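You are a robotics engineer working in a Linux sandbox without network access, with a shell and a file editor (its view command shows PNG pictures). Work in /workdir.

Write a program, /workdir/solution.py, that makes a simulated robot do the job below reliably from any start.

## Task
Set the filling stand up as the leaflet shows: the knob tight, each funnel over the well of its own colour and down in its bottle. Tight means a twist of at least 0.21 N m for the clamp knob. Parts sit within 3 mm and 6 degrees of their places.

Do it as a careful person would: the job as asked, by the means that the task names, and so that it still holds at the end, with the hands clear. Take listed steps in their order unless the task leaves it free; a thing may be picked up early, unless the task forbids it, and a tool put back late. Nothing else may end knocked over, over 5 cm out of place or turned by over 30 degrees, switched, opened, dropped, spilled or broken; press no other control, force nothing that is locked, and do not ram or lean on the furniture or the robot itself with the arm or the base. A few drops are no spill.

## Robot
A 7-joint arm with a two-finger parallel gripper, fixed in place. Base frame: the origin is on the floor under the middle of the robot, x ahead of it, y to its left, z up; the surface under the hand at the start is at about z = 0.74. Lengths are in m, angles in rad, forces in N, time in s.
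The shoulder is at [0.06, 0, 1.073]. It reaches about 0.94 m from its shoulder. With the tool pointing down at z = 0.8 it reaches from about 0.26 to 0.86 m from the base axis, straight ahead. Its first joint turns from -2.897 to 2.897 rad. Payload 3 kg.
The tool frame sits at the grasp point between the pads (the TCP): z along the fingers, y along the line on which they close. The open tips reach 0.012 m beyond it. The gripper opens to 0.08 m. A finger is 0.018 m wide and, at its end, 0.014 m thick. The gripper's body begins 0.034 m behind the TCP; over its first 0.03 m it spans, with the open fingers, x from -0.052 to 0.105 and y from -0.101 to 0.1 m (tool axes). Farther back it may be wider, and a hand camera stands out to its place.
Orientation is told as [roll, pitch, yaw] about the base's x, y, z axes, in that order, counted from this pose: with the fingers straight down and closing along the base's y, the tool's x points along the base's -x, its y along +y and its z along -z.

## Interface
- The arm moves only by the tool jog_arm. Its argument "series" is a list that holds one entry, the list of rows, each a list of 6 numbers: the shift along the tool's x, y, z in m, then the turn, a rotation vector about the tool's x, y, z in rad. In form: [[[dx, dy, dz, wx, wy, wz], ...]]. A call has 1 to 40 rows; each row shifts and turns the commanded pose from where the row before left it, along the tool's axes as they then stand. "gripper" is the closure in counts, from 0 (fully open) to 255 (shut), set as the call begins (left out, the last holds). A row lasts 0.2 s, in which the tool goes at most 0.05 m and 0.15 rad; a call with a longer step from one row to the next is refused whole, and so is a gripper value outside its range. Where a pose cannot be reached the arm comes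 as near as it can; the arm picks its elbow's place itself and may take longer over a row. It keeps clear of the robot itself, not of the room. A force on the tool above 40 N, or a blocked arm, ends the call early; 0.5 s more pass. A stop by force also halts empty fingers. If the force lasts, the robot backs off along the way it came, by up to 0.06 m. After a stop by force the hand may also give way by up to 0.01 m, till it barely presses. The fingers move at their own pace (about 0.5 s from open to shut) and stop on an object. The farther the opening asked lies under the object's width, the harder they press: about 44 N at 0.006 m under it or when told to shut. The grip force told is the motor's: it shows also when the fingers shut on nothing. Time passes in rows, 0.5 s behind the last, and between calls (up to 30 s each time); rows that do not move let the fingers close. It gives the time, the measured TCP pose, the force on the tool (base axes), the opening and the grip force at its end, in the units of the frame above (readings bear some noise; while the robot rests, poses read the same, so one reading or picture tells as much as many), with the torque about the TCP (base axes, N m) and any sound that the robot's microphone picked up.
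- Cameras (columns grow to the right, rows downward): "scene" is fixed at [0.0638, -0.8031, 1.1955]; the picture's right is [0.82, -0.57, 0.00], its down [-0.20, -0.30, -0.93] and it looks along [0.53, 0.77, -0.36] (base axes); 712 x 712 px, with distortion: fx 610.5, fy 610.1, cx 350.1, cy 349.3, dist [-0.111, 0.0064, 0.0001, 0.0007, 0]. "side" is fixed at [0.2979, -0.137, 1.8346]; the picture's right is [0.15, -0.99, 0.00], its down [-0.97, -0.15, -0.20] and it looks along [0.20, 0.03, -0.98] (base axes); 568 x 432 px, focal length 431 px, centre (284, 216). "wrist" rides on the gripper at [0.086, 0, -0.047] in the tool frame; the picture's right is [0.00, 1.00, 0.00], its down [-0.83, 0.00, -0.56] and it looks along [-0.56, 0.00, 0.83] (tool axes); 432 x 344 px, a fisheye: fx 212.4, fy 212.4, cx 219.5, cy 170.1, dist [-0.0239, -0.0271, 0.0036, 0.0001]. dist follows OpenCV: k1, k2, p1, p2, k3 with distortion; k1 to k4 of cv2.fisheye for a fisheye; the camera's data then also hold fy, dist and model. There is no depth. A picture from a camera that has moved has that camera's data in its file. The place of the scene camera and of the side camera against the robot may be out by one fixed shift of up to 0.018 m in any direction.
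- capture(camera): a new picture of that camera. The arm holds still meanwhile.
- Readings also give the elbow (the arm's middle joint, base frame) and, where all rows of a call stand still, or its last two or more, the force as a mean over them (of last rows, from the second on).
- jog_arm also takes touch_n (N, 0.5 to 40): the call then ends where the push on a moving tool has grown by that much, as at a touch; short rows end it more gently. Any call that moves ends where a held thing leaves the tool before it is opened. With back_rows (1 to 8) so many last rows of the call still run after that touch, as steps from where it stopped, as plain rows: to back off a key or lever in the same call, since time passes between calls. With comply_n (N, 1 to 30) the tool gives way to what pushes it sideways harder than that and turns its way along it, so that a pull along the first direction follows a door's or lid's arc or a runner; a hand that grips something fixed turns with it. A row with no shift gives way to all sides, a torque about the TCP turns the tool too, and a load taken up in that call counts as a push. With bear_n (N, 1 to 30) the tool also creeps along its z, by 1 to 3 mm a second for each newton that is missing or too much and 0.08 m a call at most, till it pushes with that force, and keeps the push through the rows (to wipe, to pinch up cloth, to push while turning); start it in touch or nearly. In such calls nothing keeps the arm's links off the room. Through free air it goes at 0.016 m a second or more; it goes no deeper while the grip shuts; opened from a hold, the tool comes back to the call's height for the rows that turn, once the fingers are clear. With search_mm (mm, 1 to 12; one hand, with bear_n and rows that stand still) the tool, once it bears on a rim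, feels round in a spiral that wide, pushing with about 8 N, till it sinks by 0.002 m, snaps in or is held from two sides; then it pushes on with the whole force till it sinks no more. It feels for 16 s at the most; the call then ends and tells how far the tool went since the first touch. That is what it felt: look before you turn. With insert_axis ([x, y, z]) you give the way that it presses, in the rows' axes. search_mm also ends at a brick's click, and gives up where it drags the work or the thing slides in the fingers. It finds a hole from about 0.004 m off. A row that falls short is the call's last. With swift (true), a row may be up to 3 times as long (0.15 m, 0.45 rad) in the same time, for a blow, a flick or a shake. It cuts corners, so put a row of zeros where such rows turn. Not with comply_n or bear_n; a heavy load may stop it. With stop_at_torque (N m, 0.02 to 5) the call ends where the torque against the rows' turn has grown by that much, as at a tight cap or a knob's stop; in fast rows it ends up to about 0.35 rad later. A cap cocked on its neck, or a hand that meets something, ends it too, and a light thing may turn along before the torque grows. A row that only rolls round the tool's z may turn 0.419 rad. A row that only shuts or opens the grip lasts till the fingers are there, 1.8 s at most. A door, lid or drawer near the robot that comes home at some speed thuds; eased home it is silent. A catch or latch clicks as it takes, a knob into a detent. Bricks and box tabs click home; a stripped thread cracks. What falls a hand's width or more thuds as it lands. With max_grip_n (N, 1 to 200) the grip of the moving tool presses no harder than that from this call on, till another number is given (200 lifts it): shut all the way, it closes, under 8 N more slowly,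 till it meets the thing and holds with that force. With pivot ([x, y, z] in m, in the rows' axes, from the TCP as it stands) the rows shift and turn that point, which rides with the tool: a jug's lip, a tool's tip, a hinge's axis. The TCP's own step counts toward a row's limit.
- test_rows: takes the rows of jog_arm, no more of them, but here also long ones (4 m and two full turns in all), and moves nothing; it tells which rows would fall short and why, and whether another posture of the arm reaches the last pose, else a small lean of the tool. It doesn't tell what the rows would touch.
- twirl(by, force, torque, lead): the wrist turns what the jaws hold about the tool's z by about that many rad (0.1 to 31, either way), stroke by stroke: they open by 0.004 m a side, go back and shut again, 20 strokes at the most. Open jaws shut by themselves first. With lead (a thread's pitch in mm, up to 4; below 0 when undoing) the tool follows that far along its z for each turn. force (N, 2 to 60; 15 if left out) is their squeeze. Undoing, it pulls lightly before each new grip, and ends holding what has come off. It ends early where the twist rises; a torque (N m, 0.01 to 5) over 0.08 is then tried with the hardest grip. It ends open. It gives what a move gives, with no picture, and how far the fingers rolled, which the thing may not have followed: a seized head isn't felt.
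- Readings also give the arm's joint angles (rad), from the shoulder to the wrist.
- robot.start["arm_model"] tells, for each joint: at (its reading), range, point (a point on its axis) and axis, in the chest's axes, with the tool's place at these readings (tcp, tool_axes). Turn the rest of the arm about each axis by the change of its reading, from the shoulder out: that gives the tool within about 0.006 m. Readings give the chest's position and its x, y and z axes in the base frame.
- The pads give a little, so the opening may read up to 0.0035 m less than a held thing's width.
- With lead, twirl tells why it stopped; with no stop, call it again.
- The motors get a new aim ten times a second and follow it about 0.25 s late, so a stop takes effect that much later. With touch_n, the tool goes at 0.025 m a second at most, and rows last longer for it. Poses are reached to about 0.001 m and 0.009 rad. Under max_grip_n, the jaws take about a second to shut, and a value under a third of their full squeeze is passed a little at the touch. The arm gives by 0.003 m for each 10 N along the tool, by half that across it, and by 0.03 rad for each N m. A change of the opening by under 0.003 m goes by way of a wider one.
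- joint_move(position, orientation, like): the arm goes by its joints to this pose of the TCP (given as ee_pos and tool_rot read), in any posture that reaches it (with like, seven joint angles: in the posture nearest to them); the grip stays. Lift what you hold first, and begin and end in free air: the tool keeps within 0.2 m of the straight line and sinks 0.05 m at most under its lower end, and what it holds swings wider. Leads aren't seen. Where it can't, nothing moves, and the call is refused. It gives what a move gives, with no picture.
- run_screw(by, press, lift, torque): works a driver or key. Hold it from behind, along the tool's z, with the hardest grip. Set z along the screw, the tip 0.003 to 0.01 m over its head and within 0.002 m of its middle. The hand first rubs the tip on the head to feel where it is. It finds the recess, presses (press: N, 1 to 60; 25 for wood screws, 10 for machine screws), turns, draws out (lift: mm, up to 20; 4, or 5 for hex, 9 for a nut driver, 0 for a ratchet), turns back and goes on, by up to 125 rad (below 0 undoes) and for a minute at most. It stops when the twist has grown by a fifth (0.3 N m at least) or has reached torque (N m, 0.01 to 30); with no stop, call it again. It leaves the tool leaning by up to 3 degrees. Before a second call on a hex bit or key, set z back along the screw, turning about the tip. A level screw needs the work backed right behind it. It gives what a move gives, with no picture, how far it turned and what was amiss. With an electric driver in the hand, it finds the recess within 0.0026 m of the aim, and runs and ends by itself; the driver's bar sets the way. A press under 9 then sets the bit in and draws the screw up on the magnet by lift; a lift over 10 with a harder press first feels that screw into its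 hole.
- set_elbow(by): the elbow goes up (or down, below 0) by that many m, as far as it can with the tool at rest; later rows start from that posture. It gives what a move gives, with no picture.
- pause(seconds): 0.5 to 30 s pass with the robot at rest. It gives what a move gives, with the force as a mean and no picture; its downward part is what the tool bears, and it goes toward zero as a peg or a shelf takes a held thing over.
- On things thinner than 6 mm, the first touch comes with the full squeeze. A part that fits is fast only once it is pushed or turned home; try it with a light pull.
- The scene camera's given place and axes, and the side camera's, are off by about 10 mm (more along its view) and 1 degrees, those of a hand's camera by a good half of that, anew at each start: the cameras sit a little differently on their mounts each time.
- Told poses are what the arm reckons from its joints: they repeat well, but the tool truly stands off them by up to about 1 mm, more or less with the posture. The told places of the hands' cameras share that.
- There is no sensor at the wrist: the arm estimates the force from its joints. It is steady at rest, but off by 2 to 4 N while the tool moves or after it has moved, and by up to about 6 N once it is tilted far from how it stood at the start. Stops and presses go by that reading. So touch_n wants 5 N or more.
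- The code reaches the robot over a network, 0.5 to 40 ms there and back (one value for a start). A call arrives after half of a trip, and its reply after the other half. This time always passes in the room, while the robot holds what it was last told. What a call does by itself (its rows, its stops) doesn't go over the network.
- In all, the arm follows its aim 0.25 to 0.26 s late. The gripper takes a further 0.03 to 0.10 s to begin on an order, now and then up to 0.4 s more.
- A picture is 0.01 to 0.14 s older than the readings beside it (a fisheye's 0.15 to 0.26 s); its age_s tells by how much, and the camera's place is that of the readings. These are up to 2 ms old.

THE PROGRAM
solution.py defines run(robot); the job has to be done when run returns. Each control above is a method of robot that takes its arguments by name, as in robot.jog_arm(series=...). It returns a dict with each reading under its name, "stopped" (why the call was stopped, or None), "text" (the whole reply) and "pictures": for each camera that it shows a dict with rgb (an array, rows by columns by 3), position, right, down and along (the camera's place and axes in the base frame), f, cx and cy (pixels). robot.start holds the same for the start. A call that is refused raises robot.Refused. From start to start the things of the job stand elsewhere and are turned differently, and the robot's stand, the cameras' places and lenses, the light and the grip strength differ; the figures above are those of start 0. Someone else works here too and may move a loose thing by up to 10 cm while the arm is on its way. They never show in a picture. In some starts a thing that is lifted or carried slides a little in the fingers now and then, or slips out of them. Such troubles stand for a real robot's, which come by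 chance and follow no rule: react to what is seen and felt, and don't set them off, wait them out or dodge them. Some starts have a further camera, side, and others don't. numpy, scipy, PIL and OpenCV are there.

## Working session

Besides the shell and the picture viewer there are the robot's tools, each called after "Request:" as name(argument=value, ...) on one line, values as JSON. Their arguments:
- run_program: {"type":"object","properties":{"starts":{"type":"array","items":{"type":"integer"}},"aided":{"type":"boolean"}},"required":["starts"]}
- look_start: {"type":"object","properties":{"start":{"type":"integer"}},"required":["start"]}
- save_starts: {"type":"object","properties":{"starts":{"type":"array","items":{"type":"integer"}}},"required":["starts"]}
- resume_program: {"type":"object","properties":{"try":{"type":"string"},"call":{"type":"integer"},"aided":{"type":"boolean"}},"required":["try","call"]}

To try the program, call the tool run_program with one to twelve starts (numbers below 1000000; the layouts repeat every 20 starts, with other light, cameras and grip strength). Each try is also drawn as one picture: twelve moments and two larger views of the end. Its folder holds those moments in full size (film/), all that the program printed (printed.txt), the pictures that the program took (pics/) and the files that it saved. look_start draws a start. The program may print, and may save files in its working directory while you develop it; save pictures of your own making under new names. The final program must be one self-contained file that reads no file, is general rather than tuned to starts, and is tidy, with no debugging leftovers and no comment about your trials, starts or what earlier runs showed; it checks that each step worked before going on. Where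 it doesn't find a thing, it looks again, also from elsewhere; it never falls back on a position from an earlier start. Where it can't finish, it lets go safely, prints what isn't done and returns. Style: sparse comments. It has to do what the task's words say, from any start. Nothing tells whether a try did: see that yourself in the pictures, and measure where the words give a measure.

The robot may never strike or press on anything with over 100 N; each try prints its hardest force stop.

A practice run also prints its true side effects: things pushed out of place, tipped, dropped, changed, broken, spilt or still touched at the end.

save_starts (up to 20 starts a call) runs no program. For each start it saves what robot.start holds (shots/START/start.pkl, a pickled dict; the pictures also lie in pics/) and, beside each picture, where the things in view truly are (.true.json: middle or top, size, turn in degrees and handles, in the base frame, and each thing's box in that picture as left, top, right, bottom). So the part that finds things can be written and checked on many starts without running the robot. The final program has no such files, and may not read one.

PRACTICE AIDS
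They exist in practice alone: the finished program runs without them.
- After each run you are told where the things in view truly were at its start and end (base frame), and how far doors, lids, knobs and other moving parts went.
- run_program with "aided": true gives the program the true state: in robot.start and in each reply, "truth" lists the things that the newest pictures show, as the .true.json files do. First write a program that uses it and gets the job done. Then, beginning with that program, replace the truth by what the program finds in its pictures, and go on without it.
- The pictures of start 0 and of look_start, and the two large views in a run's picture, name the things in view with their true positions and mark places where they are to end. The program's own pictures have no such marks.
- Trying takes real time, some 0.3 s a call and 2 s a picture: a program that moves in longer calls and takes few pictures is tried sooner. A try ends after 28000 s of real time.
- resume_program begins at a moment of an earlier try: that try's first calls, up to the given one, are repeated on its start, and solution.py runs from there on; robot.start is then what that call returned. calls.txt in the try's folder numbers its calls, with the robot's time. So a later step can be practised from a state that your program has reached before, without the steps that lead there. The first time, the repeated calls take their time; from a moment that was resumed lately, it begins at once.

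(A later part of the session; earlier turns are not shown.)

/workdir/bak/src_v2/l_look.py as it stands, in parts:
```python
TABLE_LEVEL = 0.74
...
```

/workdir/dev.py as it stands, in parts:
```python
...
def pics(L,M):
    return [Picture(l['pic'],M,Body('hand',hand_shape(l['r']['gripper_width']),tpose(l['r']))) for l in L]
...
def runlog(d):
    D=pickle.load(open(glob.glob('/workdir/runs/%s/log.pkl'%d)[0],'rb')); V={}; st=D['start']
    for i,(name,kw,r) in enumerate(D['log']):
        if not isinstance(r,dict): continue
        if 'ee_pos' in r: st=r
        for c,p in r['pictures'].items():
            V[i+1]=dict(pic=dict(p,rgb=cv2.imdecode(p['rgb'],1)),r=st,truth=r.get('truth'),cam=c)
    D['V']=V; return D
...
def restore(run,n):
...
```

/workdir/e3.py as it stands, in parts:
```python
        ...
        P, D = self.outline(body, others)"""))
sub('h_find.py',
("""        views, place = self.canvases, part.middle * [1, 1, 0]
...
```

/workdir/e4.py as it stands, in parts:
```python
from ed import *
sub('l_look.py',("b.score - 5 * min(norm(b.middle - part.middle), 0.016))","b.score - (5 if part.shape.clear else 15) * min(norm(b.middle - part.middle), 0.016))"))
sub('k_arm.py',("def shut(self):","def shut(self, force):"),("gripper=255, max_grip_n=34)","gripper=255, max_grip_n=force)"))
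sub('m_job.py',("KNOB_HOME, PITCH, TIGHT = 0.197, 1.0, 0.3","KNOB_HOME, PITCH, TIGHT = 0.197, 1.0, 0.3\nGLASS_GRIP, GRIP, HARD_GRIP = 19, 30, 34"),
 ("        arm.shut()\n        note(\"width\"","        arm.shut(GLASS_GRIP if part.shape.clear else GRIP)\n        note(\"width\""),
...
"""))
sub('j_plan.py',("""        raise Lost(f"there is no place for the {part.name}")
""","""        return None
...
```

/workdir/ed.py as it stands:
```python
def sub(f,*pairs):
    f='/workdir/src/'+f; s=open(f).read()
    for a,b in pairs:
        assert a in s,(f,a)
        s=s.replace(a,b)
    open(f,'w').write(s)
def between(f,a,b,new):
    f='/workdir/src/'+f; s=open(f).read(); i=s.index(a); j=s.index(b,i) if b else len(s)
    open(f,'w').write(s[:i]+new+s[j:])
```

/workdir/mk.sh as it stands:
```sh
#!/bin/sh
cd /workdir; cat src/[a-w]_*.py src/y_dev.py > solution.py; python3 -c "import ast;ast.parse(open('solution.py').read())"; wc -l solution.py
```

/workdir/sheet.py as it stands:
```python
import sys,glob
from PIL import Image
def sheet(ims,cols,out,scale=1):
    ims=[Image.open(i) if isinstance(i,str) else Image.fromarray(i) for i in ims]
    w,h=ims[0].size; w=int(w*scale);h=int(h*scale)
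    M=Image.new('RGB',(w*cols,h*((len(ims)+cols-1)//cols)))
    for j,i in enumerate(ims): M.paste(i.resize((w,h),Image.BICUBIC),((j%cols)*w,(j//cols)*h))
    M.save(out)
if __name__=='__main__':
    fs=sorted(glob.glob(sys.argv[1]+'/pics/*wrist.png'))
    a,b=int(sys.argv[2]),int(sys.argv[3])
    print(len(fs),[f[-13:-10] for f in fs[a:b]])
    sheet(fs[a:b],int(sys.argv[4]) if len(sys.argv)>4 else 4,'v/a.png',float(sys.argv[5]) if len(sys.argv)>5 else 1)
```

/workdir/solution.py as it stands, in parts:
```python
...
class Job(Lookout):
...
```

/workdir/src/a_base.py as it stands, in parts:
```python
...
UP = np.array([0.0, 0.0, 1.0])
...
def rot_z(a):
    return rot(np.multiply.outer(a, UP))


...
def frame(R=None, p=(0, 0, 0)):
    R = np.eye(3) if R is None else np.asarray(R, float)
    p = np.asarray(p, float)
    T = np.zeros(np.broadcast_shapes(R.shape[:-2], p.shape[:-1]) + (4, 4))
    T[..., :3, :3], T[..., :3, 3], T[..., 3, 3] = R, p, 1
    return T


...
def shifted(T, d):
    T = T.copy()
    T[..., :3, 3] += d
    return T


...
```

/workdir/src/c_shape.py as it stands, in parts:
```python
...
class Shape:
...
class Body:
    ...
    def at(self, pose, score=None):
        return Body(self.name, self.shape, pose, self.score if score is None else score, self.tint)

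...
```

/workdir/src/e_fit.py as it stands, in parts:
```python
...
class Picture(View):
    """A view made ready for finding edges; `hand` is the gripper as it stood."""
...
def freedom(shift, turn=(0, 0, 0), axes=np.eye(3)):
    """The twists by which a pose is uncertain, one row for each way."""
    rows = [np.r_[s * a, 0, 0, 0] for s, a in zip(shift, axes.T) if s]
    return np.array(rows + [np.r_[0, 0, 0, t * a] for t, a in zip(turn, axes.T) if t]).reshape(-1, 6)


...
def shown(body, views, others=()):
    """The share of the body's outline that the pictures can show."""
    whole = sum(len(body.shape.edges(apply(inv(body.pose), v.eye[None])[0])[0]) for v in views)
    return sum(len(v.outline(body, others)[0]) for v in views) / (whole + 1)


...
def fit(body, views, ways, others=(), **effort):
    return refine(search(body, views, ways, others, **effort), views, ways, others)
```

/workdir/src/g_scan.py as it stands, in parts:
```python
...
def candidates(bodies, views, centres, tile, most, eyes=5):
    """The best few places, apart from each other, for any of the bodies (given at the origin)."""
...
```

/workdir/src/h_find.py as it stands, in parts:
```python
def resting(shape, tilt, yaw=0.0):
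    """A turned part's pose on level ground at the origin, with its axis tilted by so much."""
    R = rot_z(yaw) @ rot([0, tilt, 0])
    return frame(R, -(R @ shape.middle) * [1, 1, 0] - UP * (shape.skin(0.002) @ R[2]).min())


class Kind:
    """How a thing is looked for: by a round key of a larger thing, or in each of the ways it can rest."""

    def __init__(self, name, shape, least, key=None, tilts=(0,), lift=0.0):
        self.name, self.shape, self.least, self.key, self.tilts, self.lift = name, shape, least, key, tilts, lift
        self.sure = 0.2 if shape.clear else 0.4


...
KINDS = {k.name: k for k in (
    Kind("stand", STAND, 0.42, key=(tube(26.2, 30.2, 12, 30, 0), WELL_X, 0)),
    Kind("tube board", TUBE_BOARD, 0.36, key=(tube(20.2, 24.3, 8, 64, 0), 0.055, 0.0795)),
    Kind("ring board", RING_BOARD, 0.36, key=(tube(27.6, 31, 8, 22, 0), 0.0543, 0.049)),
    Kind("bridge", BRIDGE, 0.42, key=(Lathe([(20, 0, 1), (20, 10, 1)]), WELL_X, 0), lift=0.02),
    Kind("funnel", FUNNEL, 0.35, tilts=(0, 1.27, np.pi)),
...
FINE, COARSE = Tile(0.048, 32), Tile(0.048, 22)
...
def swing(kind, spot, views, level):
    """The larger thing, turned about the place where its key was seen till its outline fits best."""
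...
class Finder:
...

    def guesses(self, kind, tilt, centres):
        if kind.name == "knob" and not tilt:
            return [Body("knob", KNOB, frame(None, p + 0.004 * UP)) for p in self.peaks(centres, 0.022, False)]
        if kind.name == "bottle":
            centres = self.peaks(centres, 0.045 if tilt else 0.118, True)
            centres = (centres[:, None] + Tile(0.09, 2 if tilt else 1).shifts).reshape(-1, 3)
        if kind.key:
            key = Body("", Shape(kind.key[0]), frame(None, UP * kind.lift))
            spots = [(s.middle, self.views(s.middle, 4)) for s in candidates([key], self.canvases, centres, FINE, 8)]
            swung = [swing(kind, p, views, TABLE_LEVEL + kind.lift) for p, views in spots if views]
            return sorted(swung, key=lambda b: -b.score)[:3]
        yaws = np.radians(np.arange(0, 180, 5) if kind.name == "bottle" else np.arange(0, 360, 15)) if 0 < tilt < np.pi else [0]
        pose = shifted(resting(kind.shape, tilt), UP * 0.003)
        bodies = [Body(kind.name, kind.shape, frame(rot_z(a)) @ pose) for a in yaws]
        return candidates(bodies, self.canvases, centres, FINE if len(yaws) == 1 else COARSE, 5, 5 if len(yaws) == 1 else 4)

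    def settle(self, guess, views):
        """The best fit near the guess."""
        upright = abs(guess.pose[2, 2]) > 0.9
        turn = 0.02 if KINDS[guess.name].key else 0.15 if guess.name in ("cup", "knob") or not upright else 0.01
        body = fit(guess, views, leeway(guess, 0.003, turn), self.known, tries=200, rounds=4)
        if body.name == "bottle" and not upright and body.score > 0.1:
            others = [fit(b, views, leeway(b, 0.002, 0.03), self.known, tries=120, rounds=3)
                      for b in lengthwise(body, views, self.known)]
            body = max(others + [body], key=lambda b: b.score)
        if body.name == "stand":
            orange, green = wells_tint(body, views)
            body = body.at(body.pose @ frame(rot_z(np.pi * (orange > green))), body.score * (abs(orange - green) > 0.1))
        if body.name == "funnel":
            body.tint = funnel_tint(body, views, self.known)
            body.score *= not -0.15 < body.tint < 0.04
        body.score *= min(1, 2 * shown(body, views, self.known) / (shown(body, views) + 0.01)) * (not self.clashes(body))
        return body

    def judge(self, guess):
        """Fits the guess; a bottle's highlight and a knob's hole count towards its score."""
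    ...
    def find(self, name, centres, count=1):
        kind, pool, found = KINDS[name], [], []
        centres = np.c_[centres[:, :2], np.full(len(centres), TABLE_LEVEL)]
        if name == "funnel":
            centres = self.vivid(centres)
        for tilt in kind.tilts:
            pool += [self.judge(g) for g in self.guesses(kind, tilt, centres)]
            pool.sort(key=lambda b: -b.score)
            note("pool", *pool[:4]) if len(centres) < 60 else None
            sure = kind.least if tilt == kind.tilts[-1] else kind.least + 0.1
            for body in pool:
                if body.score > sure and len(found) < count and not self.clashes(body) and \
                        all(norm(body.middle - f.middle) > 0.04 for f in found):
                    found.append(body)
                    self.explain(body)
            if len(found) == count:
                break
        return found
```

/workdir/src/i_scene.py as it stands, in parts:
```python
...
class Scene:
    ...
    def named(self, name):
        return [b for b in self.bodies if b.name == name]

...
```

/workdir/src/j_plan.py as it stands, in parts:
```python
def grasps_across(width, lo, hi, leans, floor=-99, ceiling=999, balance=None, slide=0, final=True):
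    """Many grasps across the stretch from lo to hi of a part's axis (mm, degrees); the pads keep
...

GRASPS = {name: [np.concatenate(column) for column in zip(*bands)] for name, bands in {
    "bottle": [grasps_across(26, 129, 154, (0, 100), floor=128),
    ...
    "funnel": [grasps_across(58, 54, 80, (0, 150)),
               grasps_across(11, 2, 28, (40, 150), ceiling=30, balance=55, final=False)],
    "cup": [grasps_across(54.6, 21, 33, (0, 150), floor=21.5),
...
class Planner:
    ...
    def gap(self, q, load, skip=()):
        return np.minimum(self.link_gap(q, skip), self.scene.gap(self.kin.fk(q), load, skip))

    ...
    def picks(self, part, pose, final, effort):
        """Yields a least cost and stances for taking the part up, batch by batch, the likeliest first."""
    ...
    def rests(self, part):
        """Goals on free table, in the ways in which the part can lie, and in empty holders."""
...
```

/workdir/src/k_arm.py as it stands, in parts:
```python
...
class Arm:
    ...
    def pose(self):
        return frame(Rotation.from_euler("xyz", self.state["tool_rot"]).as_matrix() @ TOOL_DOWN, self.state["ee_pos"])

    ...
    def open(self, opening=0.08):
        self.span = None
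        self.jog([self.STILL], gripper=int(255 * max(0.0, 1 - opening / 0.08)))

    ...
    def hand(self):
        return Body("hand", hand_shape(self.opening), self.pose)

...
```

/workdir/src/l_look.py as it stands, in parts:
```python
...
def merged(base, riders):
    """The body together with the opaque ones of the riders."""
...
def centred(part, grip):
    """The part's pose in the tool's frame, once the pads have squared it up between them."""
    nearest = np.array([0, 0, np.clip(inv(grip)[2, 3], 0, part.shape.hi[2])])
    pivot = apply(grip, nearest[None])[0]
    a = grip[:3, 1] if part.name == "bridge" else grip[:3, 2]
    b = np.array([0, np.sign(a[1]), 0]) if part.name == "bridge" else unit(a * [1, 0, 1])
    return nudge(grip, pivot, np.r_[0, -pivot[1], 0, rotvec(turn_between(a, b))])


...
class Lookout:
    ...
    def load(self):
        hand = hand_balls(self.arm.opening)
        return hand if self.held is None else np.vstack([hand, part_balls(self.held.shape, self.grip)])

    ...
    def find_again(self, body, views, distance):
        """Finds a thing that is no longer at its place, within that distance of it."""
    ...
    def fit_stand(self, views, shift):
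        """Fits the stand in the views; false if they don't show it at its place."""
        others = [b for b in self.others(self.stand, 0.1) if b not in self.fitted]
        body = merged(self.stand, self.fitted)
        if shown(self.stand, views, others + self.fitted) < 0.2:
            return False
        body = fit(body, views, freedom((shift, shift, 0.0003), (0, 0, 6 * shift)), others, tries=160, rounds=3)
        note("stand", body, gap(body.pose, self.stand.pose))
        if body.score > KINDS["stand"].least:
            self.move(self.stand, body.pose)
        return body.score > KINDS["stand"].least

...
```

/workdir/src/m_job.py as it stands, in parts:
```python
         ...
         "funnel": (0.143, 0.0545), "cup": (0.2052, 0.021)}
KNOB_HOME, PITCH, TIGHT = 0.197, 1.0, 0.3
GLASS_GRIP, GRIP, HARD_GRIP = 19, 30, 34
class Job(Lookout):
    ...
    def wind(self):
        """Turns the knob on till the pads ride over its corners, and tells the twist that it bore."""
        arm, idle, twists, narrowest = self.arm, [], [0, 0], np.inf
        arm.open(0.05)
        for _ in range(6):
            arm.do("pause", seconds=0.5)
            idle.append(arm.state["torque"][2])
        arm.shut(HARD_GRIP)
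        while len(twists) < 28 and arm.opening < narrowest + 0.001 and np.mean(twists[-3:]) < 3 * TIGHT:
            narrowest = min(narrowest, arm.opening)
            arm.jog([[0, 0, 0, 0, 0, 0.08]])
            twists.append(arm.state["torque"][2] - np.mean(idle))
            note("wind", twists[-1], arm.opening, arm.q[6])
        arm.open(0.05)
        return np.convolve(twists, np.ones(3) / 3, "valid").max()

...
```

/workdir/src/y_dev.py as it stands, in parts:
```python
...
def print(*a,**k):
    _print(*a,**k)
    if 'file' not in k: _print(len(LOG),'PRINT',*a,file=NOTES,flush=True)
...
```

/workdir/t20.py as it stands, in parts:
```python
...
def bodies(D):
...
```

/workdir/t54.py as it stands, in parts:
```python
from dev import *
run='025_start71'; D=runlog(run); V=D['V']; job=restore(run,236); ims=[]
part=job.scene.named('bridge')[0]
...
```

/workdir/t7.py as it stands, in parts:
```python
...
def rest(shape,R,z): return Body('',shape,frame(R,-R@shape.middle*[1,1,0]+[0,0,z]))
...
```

View /workdir/v/a.png

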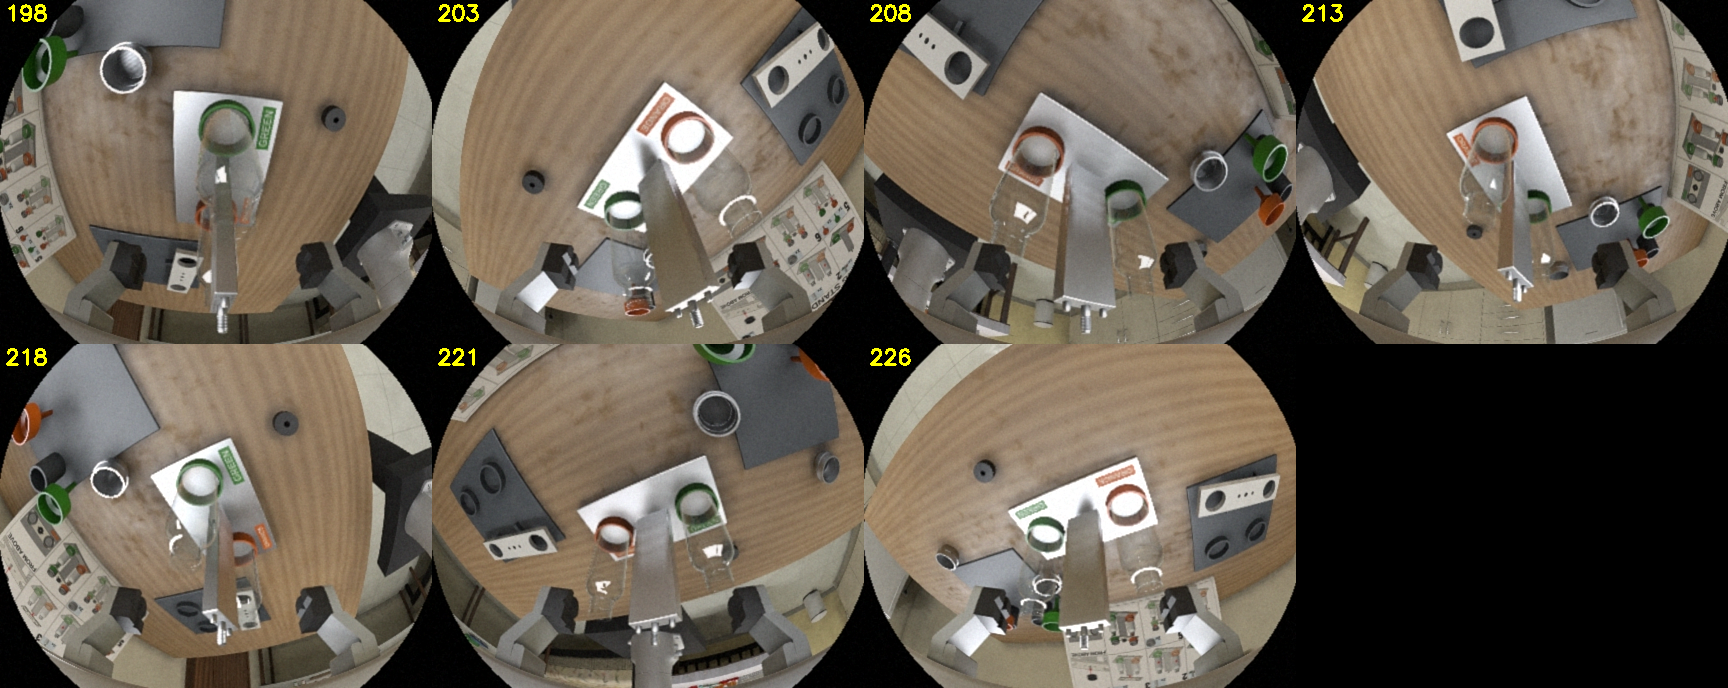

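```bash
cd /workdir; export OMP_NUM_THREADS=1 OPENBLAS_NUM_THREADS=1; cat > e5.py <<'E'
from ed import *
sub('h_find.py',
('''    """How a thing is looked for: by a round key of a larger thing, or in each of the ways it can rest."""

    def __init__(self, name, shape, least, key=None, tilts=(0,), lift=0.0):
        self.name, self.shape, self.least, self.key, self.tilts, self.lift = name, shape, least, key, tilts, lift
''','''    """How a thing is looked for: a larger one by a round key at some heights, a turned part at some tilts."""

    def __init__(self, name, shape, least, key=None, heights=(0,), tilts=None):
        self.name, self.shape, self.least, self.key, self.rests = name, shape, least, key, tilts or heights
'''),
("WELL_X, 0), lift=0.02),","WELL_X, 0), heights=(0.02, 0, 0.04)),"),
('''    def guesses(self, kind, tilt, centres):
        if kind.name == "knob"''','''    def key_guesses(self, kind, height, centres):
        key = Body("", Shape(kind.key[0]), frame(None, UP * height))
        spots = [(s.middle, self.views(s.middle, 4)) for s in candidates([key], self.canvases, centres, FINE, 8)]
        swung = [swing(kind, p, views, TABLE_LEVEL + height) for p, views in spots if views]
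        return sorted(swung, key=lambda b: -b.score)[:3]

    def guesses(self, kind, tilt, centres):
        if kind.name == "knob"'''),
('''        if kind.key:
            key = Body("", Shape(kind.key[0]), frame(None, UP * kind.lift))
            spots = [(s.middle, self.views(s.middle, 4)) for s in candidates([key], self.canvases, centres, FINE, 8)]
            swung = [swing(kind, p, views, TABLE_LEVEL + kind.lift) for p, views in spots if views]
            return sorted(swung, key=lambda b: -b.score)[:3]
''',''),
('''        for tilt in kind.tilts:
            pool += [self.judge(g) for g in self.guesses(kind, tilt, centres)]
''','''        for rest in kind.rests:
            pool += [self.judge(g) for g in (self.key_guesses if kind.key else self.guesses)(kind, rest, centres)]
'''),
("if tilt == kind.tilts[-1] else","if rest == kind.rests[-1] else"),
('''        if body.name == "stand":
            orange''','''        if body.name == "bridge":
            askew = fit(body, views, freedom((0.004, 0.004, 0.007), (0.2, 0.08, 0.04), body.pose[:3, :3]), self.known, tries=300)
            body = askew if askew.score > body.score + 0.04 else body
        if body.name == "stand":
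            orange'''))
sub('l_look.py',("if shown(self.stand, views, others + self.fitted) < 0.2:","if shown(body, views, others) < 0.2:"))
sub('m_job.py',("0.197, 1.0, 0.3","0.197, 1.0, 0.28"),
("arm, idle, twists, narrowest = self.arm, [], [0, 0], np.inf","arm, idle, twists, narrowest = self.arm, [], [], np.inf"),
("""        while len(twists) < 28 and arm.opening < narrowest + 0.001 and np.mean(twists[-3:]) < 3 * TIGHT:
""","""        while len(twists) < 4 or len(twists) < 30 and arm.opening < narrowest + 0.001 and np.mean(twists[-3:]) < 3 * TIGHT:
"""),("0, 0, 0.08]])","0, 0, 0.06]])"))
E
python3 e5.py; cat > t55.py <<'E'
from dev import *
run='025_start71'; D=runlog(run); V=D['V']; job=restore(run,236)
part=job.scene.named('bridge')[0]
views=pics([V[k] for k in sorted(V) if 215<k<=233],job.arm.mount)
for h in (0.0,0.01,0.02,0.03,0.04):
    KINDS['bridge'].rests=(h,); b=part.at(part.pose); job.scene.bodies[job.scene.bodies.index(part)]=b
    ok=job.find_again(b,views,0.22); print(h,ok,b.middle,np.degrees(np.arcsin(b.pose[2,:2])))
    job.scene.bodies[job.scene.bodies.index(b)]=part
job=restore(run,649)
for k in (651,654):
    job.arm.state=V[k]['r']; view=Picture(V[k]['pic'],job.arm.mount,job.arm.hand()); job.held.pose=job.arm.pose@job.grip
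    view.hand=merged(view.hand,[job.held]); p=job.stand.pose.copy()
    print(job.fit_stand([view],0.002),gap(p,job.stand.pose))
E
python3 t55.py
```

```text
0.0 True [0.5807 0.0368 0.768 ] [ 0.4476 25.3809]
0.01 True [0.5807 0.0368 0.768 ] [ 0.4135 25.4077]
0.02 True [0.5807 0.0368 0.768 ] [ 0.4253 25.4136]
0.03 True [0.5807 0.0368 0.768 ] [ -0.4015 -25.394 ]
0.04 True [0.5807 0.0369 0.768 ] [ 0.4212 25.4115]
True (np.float64(0.000575695351871679), np.float64(0.0020724978263714964))
True (np.float64(0.0004090655177593958), np.float64(0.0006094723690080094))
```

```bash
cd /workdir; export OMP_NUM_THREADS=1 OPENBLAS_NUM_THREADS=1; cat > t56.py <<'E'
from dev import *
name=sys.argv[1]; tilt=float(sys.argv[2]); relax=len(sys.argv)>3
if relax:
    Planner.stretch=staticmethod(lambda elbow: np.where(elbow>0.47,2*np.maximum(1.15-elbow,0)**2,np.inf))
job=restore('024_start59',400); S=job.scene; part=S.named(name)[0]
S.bodies=[b for b in S.bodies if b is part]; P=job.planner
sh=job.arm.kin.shoulder
for r in (0.84,0.86,0.88,0.90,0.92):
    out=''
    for yaw in (0,45,90,135,180):
        a=0.3
        part.pose=shifted(resting(part.shape,tilt,a+np.radians(yaw)),[sh[0]+r*np.cos(a),sh[1]+r*np.sin(a),0.7405])
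        best=None
        for least,st in P.picks(part,part.pose,False,7):
            if st: best=st[0]; break
        out+='   --    ' if best is None else ' %4.1f h%3d'%(best.cost,best.grasp[2,3]*1000)
    print(r,out,flush=True)
print(job.arm.kin.lo,job.arm.kin.hi)
E
(python3 t56.py funnel 1.27 > /tmp/a.txt & python3 t56.py funnel 1.27 r > /tmp/b.txt; wait); cat /tmp/a.txt /tmp/b.txt
```

```text
0.84   0.4 h 59  0.4 h 67  0.4 h 72  0.1 h 66  0.1 h 74
0.86   0.7 h 56  0.7 h 59  0.6 h 73  0.2 h 77  0.2 h 77
0.88   1.2 h 13  1.7 h 17   --      0.4 h 77  0.3 h 77
0.9   1.4 h  8   --       --      0.9 h 73  0.5 h 77
0.92   3.7 h  7   --       --       --      0.8 h 77
[-2.8623 -1.7279 -2.8623  0.1047 -2.8623 -0.576  -3.6477] [2.8623 1.7279 2.8623 3.0369 2.8623 3.1241 2.0769]
0.84   0.4 h 59  0.4 h 67  0.4 h 72  0.1 h 66  0.1 h 74
0.86   0.7 h 56  0.7 h 59  0.6 h 73  0.2 h 77  0.2 h 77
0.88   1.2 h 13  1.7 h 17   --      0.4 h 77  0.3 h 77
0.9   1.4 h  8  2.8 h  7   --      0.9 h 73  0.5 h 77
0.92   3.7 h  7   --       --       --      0.8 h 77
[-2.8623 -1.7279 -2.8623  0.1047 -2.8623 -0.576  -3.6477] [2.8623 1.7279 2.8623 3.0369 2.8623 3.1241 2.0769]
```

```bash
cd /workdir; export OMP_NUM_THREADS=1 OPENBLAS_NUM_THREADS=1; cat > e6.py <<'E'
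from ed import *
sub('j_plan.py',
('''GRASPS = {name''','''def grasps_along(lo, hi, radius):
    """Makeshift grasps that pinch a rim along the part's axis, between the heights lo and hi (mm)."""
    turn, flip = (a.ravel() for a in np.meshgrid(np.radians(np.arange(0, 360, 5)), [0, np.pi]))
    inward = frame([[0, 0, -1], [-1, 0, 0], [0, 1, 0]], np.array([radius, 0, (lo + hi) / 2]) / 1000)
    tools = frame(rot_z(turn)) @ inward @ frame(rot_z(flip))
    return tools, np.full(len(tools), (hi - lo) / 1000), np.ones(len(tools)), np.zeros(len(tools), bool)


GRASPS = {name'''),
("grasps_across(11, 2, 28, (40, 150), ceiling=30, balance=55, final=False)],","grasps_across(11, 2, 28, (40, 150), ceiling=30, balance=55, final=False), grasps_along(54, 80, 32.5)],"))
sub('l_look.py',('''b = np.array([0, np.sign(a[1]), 0]) if part.name == "bridge" else''','''b = np.array([0, np.sign(a[1]), 0]) if abs(a[1]) > 0.7 else'''))
E
python3 e6.py; python3 t56.py funnel 1.27
```

```text
0.84   0.4 h 59  0.4 h 67  0.4 h 72  0.1 h 66  0.1 h 74
0.86   0.7 h 56  0.7 h 59  0.6 h 73  0.2 h 77  0.2 h 77
0.88   1.2 h 13  1.6 h 66  1.4 h 66  0.4 h 77  0.3 h 77
0.9   1.4 h  8   --      1.6 h 67  0.9 h 73  0.5 h 77
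0.92   3.7 h  7   --      2.2 h 67   --      0.8 h 77
[-2.8623 -1.7279 -2.8623  0.1047 -2.8623 -0.576  -3.6477] [2.8623 1.7279 2.8623 3.0369 2.8623 3.1241 2.0769]
```

```bash
cd /workdir; export OMP_NUM_THREADS=1 OPENBLAS_NUM_THREADS=1; sed -i 's/for r in (0.84,0.86,0.88,0.90,0.92)/for r in (0.86,0.88,0.90,0.92,0.94)/; s/for yaw in (0,45,90,135,180)/for yaw in (0,45,90,135,180) if 0<tilt<3 else (0,)/; $d' t56.py; (for a in "cup 0" "knob 0" "bottle 0" "funnel 0" "funnel 3.1415"; do echo $a; python3 t56.py $a | tr '\n' ' '; echo; done > /tmp/a.txt & (python3 t56.py bottle 1.5708; python3 t56.py cup 1.35) > /tmp/b.txt; wait); cat /tmp/a.txt /tmp/b.txt; python3 - <<'E'
import json,glob,numpy as np
for i in range(20):
    T={}
    for f in glob.glob(f'shots/{i}/**/*.true.json',recursive=True):
        d=json.load(open(f)); d=d if isinstance(d,list) else d.get('things',d)
        for t in d: T[(t['name'],round(t['centre'][0],2),round(t['centre'][1],2))]=t
    print(i,sorted([(round(float(np.hypot(t['centre'][0]-0.06,t['centre'][1])),2),t['name'].split()[-1][:3],t['tilt']) for t in T.values() if t['name'].split()[-1] in('bottle','funnel','cup','knob')])[-3:])
E
```

```text
cup 0
0.86   0.8 h 38 0.88   1.1 h 38 0.9   2.6 h 37 0.92    --     0.94    --     
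knob 0
0.86   0.4 h 18 0.88   1.0 h 18 0.9    --     0.92    --     0.94    --     
bottle 0
0.86   0.3 h150 0.88   0.4 h144 0.9   0.6 h144 0.92   1.0 h149 0.94    --     
funnel 0
0.86   0.3 h 66 0.88   0.5 h 73 0.9   0.9 h 77 0.92    --     0.94    --     
funnel 3.1415
0.86   0.5 h 59 0.88   0.8 h 56 0.9   1.6 h  7 0.92    --     0.94    --     
0.86   0.4 h 58  0.7 h 69  0.8 h149  0.1 h145  0.1 h143
0.88   0.8 h 69  1.1 h 19  1.7 h151  0.3 h145  0.1 h145
0.9   1.0 h 22  1.5 h  8   --      0.5 h150  0.2 h148
0.92   1.2 h 23  2.0 h 12   --      0.9 h146  0.3 h148
0.94   1.5 h 11   --       --      1.8 h154  0.5 h150
0.86   1.0 h  3  1.0 h 33  1.0 h 32  0.8 h 35  0.8 h 36
0.88   1.0 h  3  1.4 h  3   --      1.1 h 39  0.9 h 37
0.9   1.6 h  3   --       --       --      1.1 h 38
0.92    --       --       --       --       --    
0.94    --       --       --       --       --    
0 [(0.71, 'bot', 0), (0.71, 'cup', 0), (0.85, 'kno', 0)]
1 [(0.75, 'kno', 0), (0.84, 'bot', 90), (0.85, 'fun', 71)]
2 [(0.8, 'bot', 0), (0.84, 'fun', 75), (0.87, 'bot', 0)]
3 [(0.72, 'cup', 0), (0.79, 'bot', 0), (0.83, 'fun', 0)]
4 [(0.69, 'kno', 0), (0.75, 'cup', 0), (0.88, 'fun', 0)]
5 [(0.77, 'cup', 0), (0.81, 'bot', 0), (0.87, 'fun', 0)]
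6 [(0.68, 'cup', 0), (0.76, 'fun', 0), (0.8, 'fun', 0)]
7 [(0.7, 'kno', 0), (0.8, 'cup', 0), (0.84, 'bot', 90)]
8 [(0.64, 'kno', 0), (0.7, 'bot', 0), (0.88, 'bot', 90)]
9 [(0.72, 'bot', 82), (0.77, 'fun', 0), (0.78, 'cup', 0)]
10 [(0.71, 'bot', 0), (0.76, 'fun', 0), (0.77, 'bot', 0)]
11 [(0.71, 'cup', 0), (0.71, 'kno', 0), (0.83, 'fun', 0)]
12 [(0.69, 'cup', 0), (0.76, 'bot', 90), (0.89, 'fun', 0)]
13 [(0.75, 'fun', 0), (0.86, 'bot', 90), (0.86, 'fun', 0)]
14 [(0.8, 'cup', 21), (0.83, 'bot', 0), (0.85, 'fun', 0)]
15 [(0.73, 'fun', 0), (0.79, 'bot', 0), (0.89, 'fun', 0)]
16 [(0.77, 'kno', 0), (0.8, 'fun', 0), (0.88, 'bot', 90)]
17 [(0.72, 'bot', 90), (0.74, 'fun', 0), (0.8, 'bot', 90)]
18 [(0.62, 'fun', 0), (0.67, 'bot', 0), (0.86, 'fun', 0)]
19 [(0.76, 'bot', 0), (0.78, 'bot', 0), (0.89, 'fun', 73)]
```

```bash
cd /workdir; ./mk.sh; cat >> solution.py <<'E'
AX=[]; _picks=Planner.picks; _pick=Job.pick
def picks(s,part,pose,final,effort):
    full=GRASPS['funnel']
    if part.name=='funnel' and abs(pose[2,2])<0.6 and pose is part.pose and not AX:
        GRASPS['funnel']=list(grasps_along(54,80,32.5)); out=list(_picks(s,part,pose,final,effort)); GRASPS['funnel']=full
        return out
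    return _picks(s,part,pose,final,effort)
def pick(s,part,stance,views):
    if part.name=='funnel' and abs(stance.grasp[2,1])>0.9: AX.append(1)
    return _pick(s,part,stance,views)
Planner.picks=picks; Job.pick=pick
E
```

```text
2077 solution.py
```

Request:
run_program(starts=[81,82,94])

```text
start 81: the program ran to its end; ended at 714 s after 365 calls; force stops 0; side effects: none; picture: runs/026_start81/film.png
truly, at the start (base frame, m): filling stand middle [0.705, -0.074, 0.845], turned -98.0 degrees; funnel bridge middle [0.566, 0.21, 0.765], turned -98.0 degrees; open bottle middle [0.854, 0.289, 0.764], turned 84.0 degrees; filling funnel middle [0.82, -0.391, 0.762], turned 71.0 degrees; strainer cup middle [0.488, -0.15, 0.756], turned 66.0 degrees; open bottle middle [0.57, -0.001, 0.817], turned 150.0 degrees; filling funnel middle [0.466, -0.313, 0.78], turned 58.0 degrees; strainer cup middle [0.562, -0.384, 0.764], turned 83.0 degrees; clamp knob middle [0.614, -0.504, 0.749], turned 83.0 degrees; parts board middle [0.64, 0.199, 0.751], turned -98.0 degrees
truly, at the end (base frame, m): filling stand middle [0.704, -0.074, 0.845], turned -98.0 degrees; funnel bridge middle [0.705, -0.074, 0.932], turned -98.0 degrees; open bottle middle [0.696, -0.14, 0.83], turned -146.0 degrees; filling funnel middle [0.82, -0.391, 0.762], turned 71.0 degrees; strainer cup middle [0.488, -0.15, 0.756], turned 66.0 degrees; open bottle middle [0.714, -0.006, 0.83], turned 170.0 degrees; filling funnel middle [0.466, -0.313, 0.78], turned 58.0 degrees; strainer cup middle [0.562, -0.384, 0.764], turned 83.0 degrees; clamp knob middle [0.704, -0.074, 0.946], turned 71.0 degrees; parts board middle [0.659, -0.354, 0.772], turned -86.0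 degrees; leaflet middle [0.917, -0.057, 0.873], turned -92.0 degrees
Stopped because the funnel can't be grasped. Not done: funnel, cup
cpu 61 calls 365 t 714

start 82: the program ran to its end; ended at 2840 s after 1323 calls; force stops 0; side effects: none; picture: runs/026_start82/film.png
truly, at the start (base frame, m): filling stand middle [0.565, 0.524, 0.845], turned -7.0 degrees; funnel bridge middle [0.327, 0.639, 0.765], turned -45.0 degrees; open bottle middle [0.229, 0.784, 0.817], turned -76.0 degrees; filling funnel middle [0.861, 0.245, 0.763], turned -150.0 degrees; strainer cup middle [0.497, 0.277, 0.756], turned -73.0 degrees; open bottle middle [0.45, 0.774, 0.825], turned 32.0 degrees; filling funnel middle [0.727, 0.361, 0.788], turned 72.0 degrees; strainer cup middle [0.695, 0.116, 0.756], turned 89.0 degrees; clamp knob middle [0.428, 0.372, 0.749], turned 176.0 degrees
truly, at the end (base frame, m): filling stand middle [0.564, 0.525, 0.845], turned -7.0 degrees; funnel bridge middle [0.564, 0.525, 0.932], turned -7.0 degrees; open bottle middle [0.497, 0.534, 0.83], turned -148.0 degrees; filling funnel middle [0.497, 0.533, 0.923], turned -4.0 degrees; strainer cup middle [0.498, 0.534, 0.961], turned -55.0 degrees; open bottle middle [0.632, 0.517, 0.83], turned 150.0 degrees; filling funnel middle [0.632, 0.517, 0.923], turned 64.0 degrees; strainer cup middle [0.632, 0.517, 0.961], turned 112.0 degrees; clamp knob middle [0.564, 0.525, 0.946], turned 140.0 degrees; leaflet middle [0.732, 0.715, 0.873], turned -44.0 degrees; parts board middle [0.762, 0.31, 0.772], turned -45.0 degrees; parts board middle [0.38, 0.692, 0.751], turned -45.0 degrees
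Trying again: the part has slipped
Trying again: the part has slipped
Trying again: the part has slipped
Trying again: the cup doesn't go in
Trying again: the cup doesn't go in
Trying again: the cup doesn't go in
Trying again: the cup doesn't go in
Trying again: the cup doesn't go in
Trying again: the cup doesn't go in
Trying again: the cup doesn't go in
cpu 199 calls 1323 t 2840

start 94: the program ran to its end; ended at 983 s after 553 calls; force stops 0; side effects: none; picture: runs/026_start94/film.png
truly, at the start (base frame, m): filling stand middle [0.618, 0.269, 0.845], turned -36.0 degrees; funnel bridge middle [0.683, 0.52, 0.765], turned -90.0 degrees; open bottle middle [0.571, 0.549, 0.817], turned 156.0 degrees; filling funnel middle [0.906, -0.008, 0.78], turned -55.0 degrees; strainer cup middle [0.85, -0.115, 0.763], turned -28.0 degrees; open bottle middle [0.812, 0.358, 0.817], turned 30.0 degrees; filling funnel middle [0.818, 0.132, 0.763], turned -160.0 degrees; strainer cup middle [0.697, -0.029, 0.764], turned 149.0 degrees; clamp knob middle [0.732, -0.148, 0.749], turned -23.0 degrees
truly, at the end (base frame, m): filling stand middle [0.618, 0.268, 0.845], turned -36.0 degrees; funnel bridge middle [0.617, 0.268, 0.932], turned -35.0 degrees; open bottle middle [0.674, 0.227, 0.83], turned 125.0 degrees; filling funnel middle [0.563, 0.309, 0.923], turned -54.0 degrees; strainer cup middle [0.564, 0.308, 0.961], turned 33.0 degrees; open bottle middle [0.561, 0.309, 0.83], turned 11.0 degrees; filling funnel middle [0.673, 0.228, 0.923], turned -86.0 degrees; strainer cup middle [0.673, 0.228, 0.961], turned 169.0 degrees; clamp knob middle [0.618, 0.268, 0.946], turned -23.0 degrees; leaflet middle [1.011, 0.264, 0.873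], turned -85.0 degrees; parts board middle [0.75, -0.005, 0.772], turned -86.0 degrees
cpu 68 calls 553 t 983
```

```bash
cd /workdir && ./mk.sh && wc -l solution.py src/*.py && ls && ls runs 2>/dev/null | tail -5; cat nt.sh
```

```text
2077 solution.py
  2077 solution.py
   139 src/a_base.py
    59 src/b_view.py
   183 src/c_shape.py
    43 src/d_models.py
   223 src/e_fit.py
    64 src/f_calib.py
    55 src/g_scan.py
   255 src/h_find.py
    61 src/i_scene.py
   323 src/j_plan.py
    94 src/k_arm.py
   250 src/l_look.py
   274 src/m_job.py
    38 src/x_collect.py
    54 src/y_dev.py
  4192 total
bak
calls.py
dev.py
e1.py
e2.py
e3.py
e4.py
e5.py
e6.py
ed.py
fake.py
mk.sh
nt.sh
pics
replay.py
run1.py
run2.py
run3.py
run4.py
runs
sheet.py
shots
solution.py
src
start0
t1.py
t10.py
t11.py
t12.py
t13.py
t14.py
t15.py
t16.py
t17.py
t18.py
t19.py
t2.py
t20.py
t21.py
t22.py
t23.py
t24.py
t25.py
t26.py
t27.py
t28.py
t29.py
t3.py
t30.py
t31.py
t32.py
t33.py
t34.py
t35.py
t36.py
t37.py
t38.py
t39.py
t4.py
t40.py
t41.py
t42.py
t43.py
t44.py
t45.py
t46.py
t47.py
t48.py
t49.py
t5.py
t50.py
t51.py
t52.py
t53.py
t54.py
t55.py
t56.py
t6.py
t7.py
t8.py
t9.py
v
025_start75
025_start76
026_start81
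026_start82
026_start94
#!/bin/sh
# nt.sh run from to
awk -v a=${2:-0} -v b=${3:-99999} '$1>=a && $1<=b' runs/$1/notes.txt | grep -v "stand stand 0.[5-9]\|at grasp\|survey\|pool funnel\|mount\| width\|KEYS the tool" | sed 's/stopped in row \([0-9]*\): the force on the tool changed.*/touch \1/; s/err\[/[/g; s/, / /g' | cut -c1-${4:-150}
```

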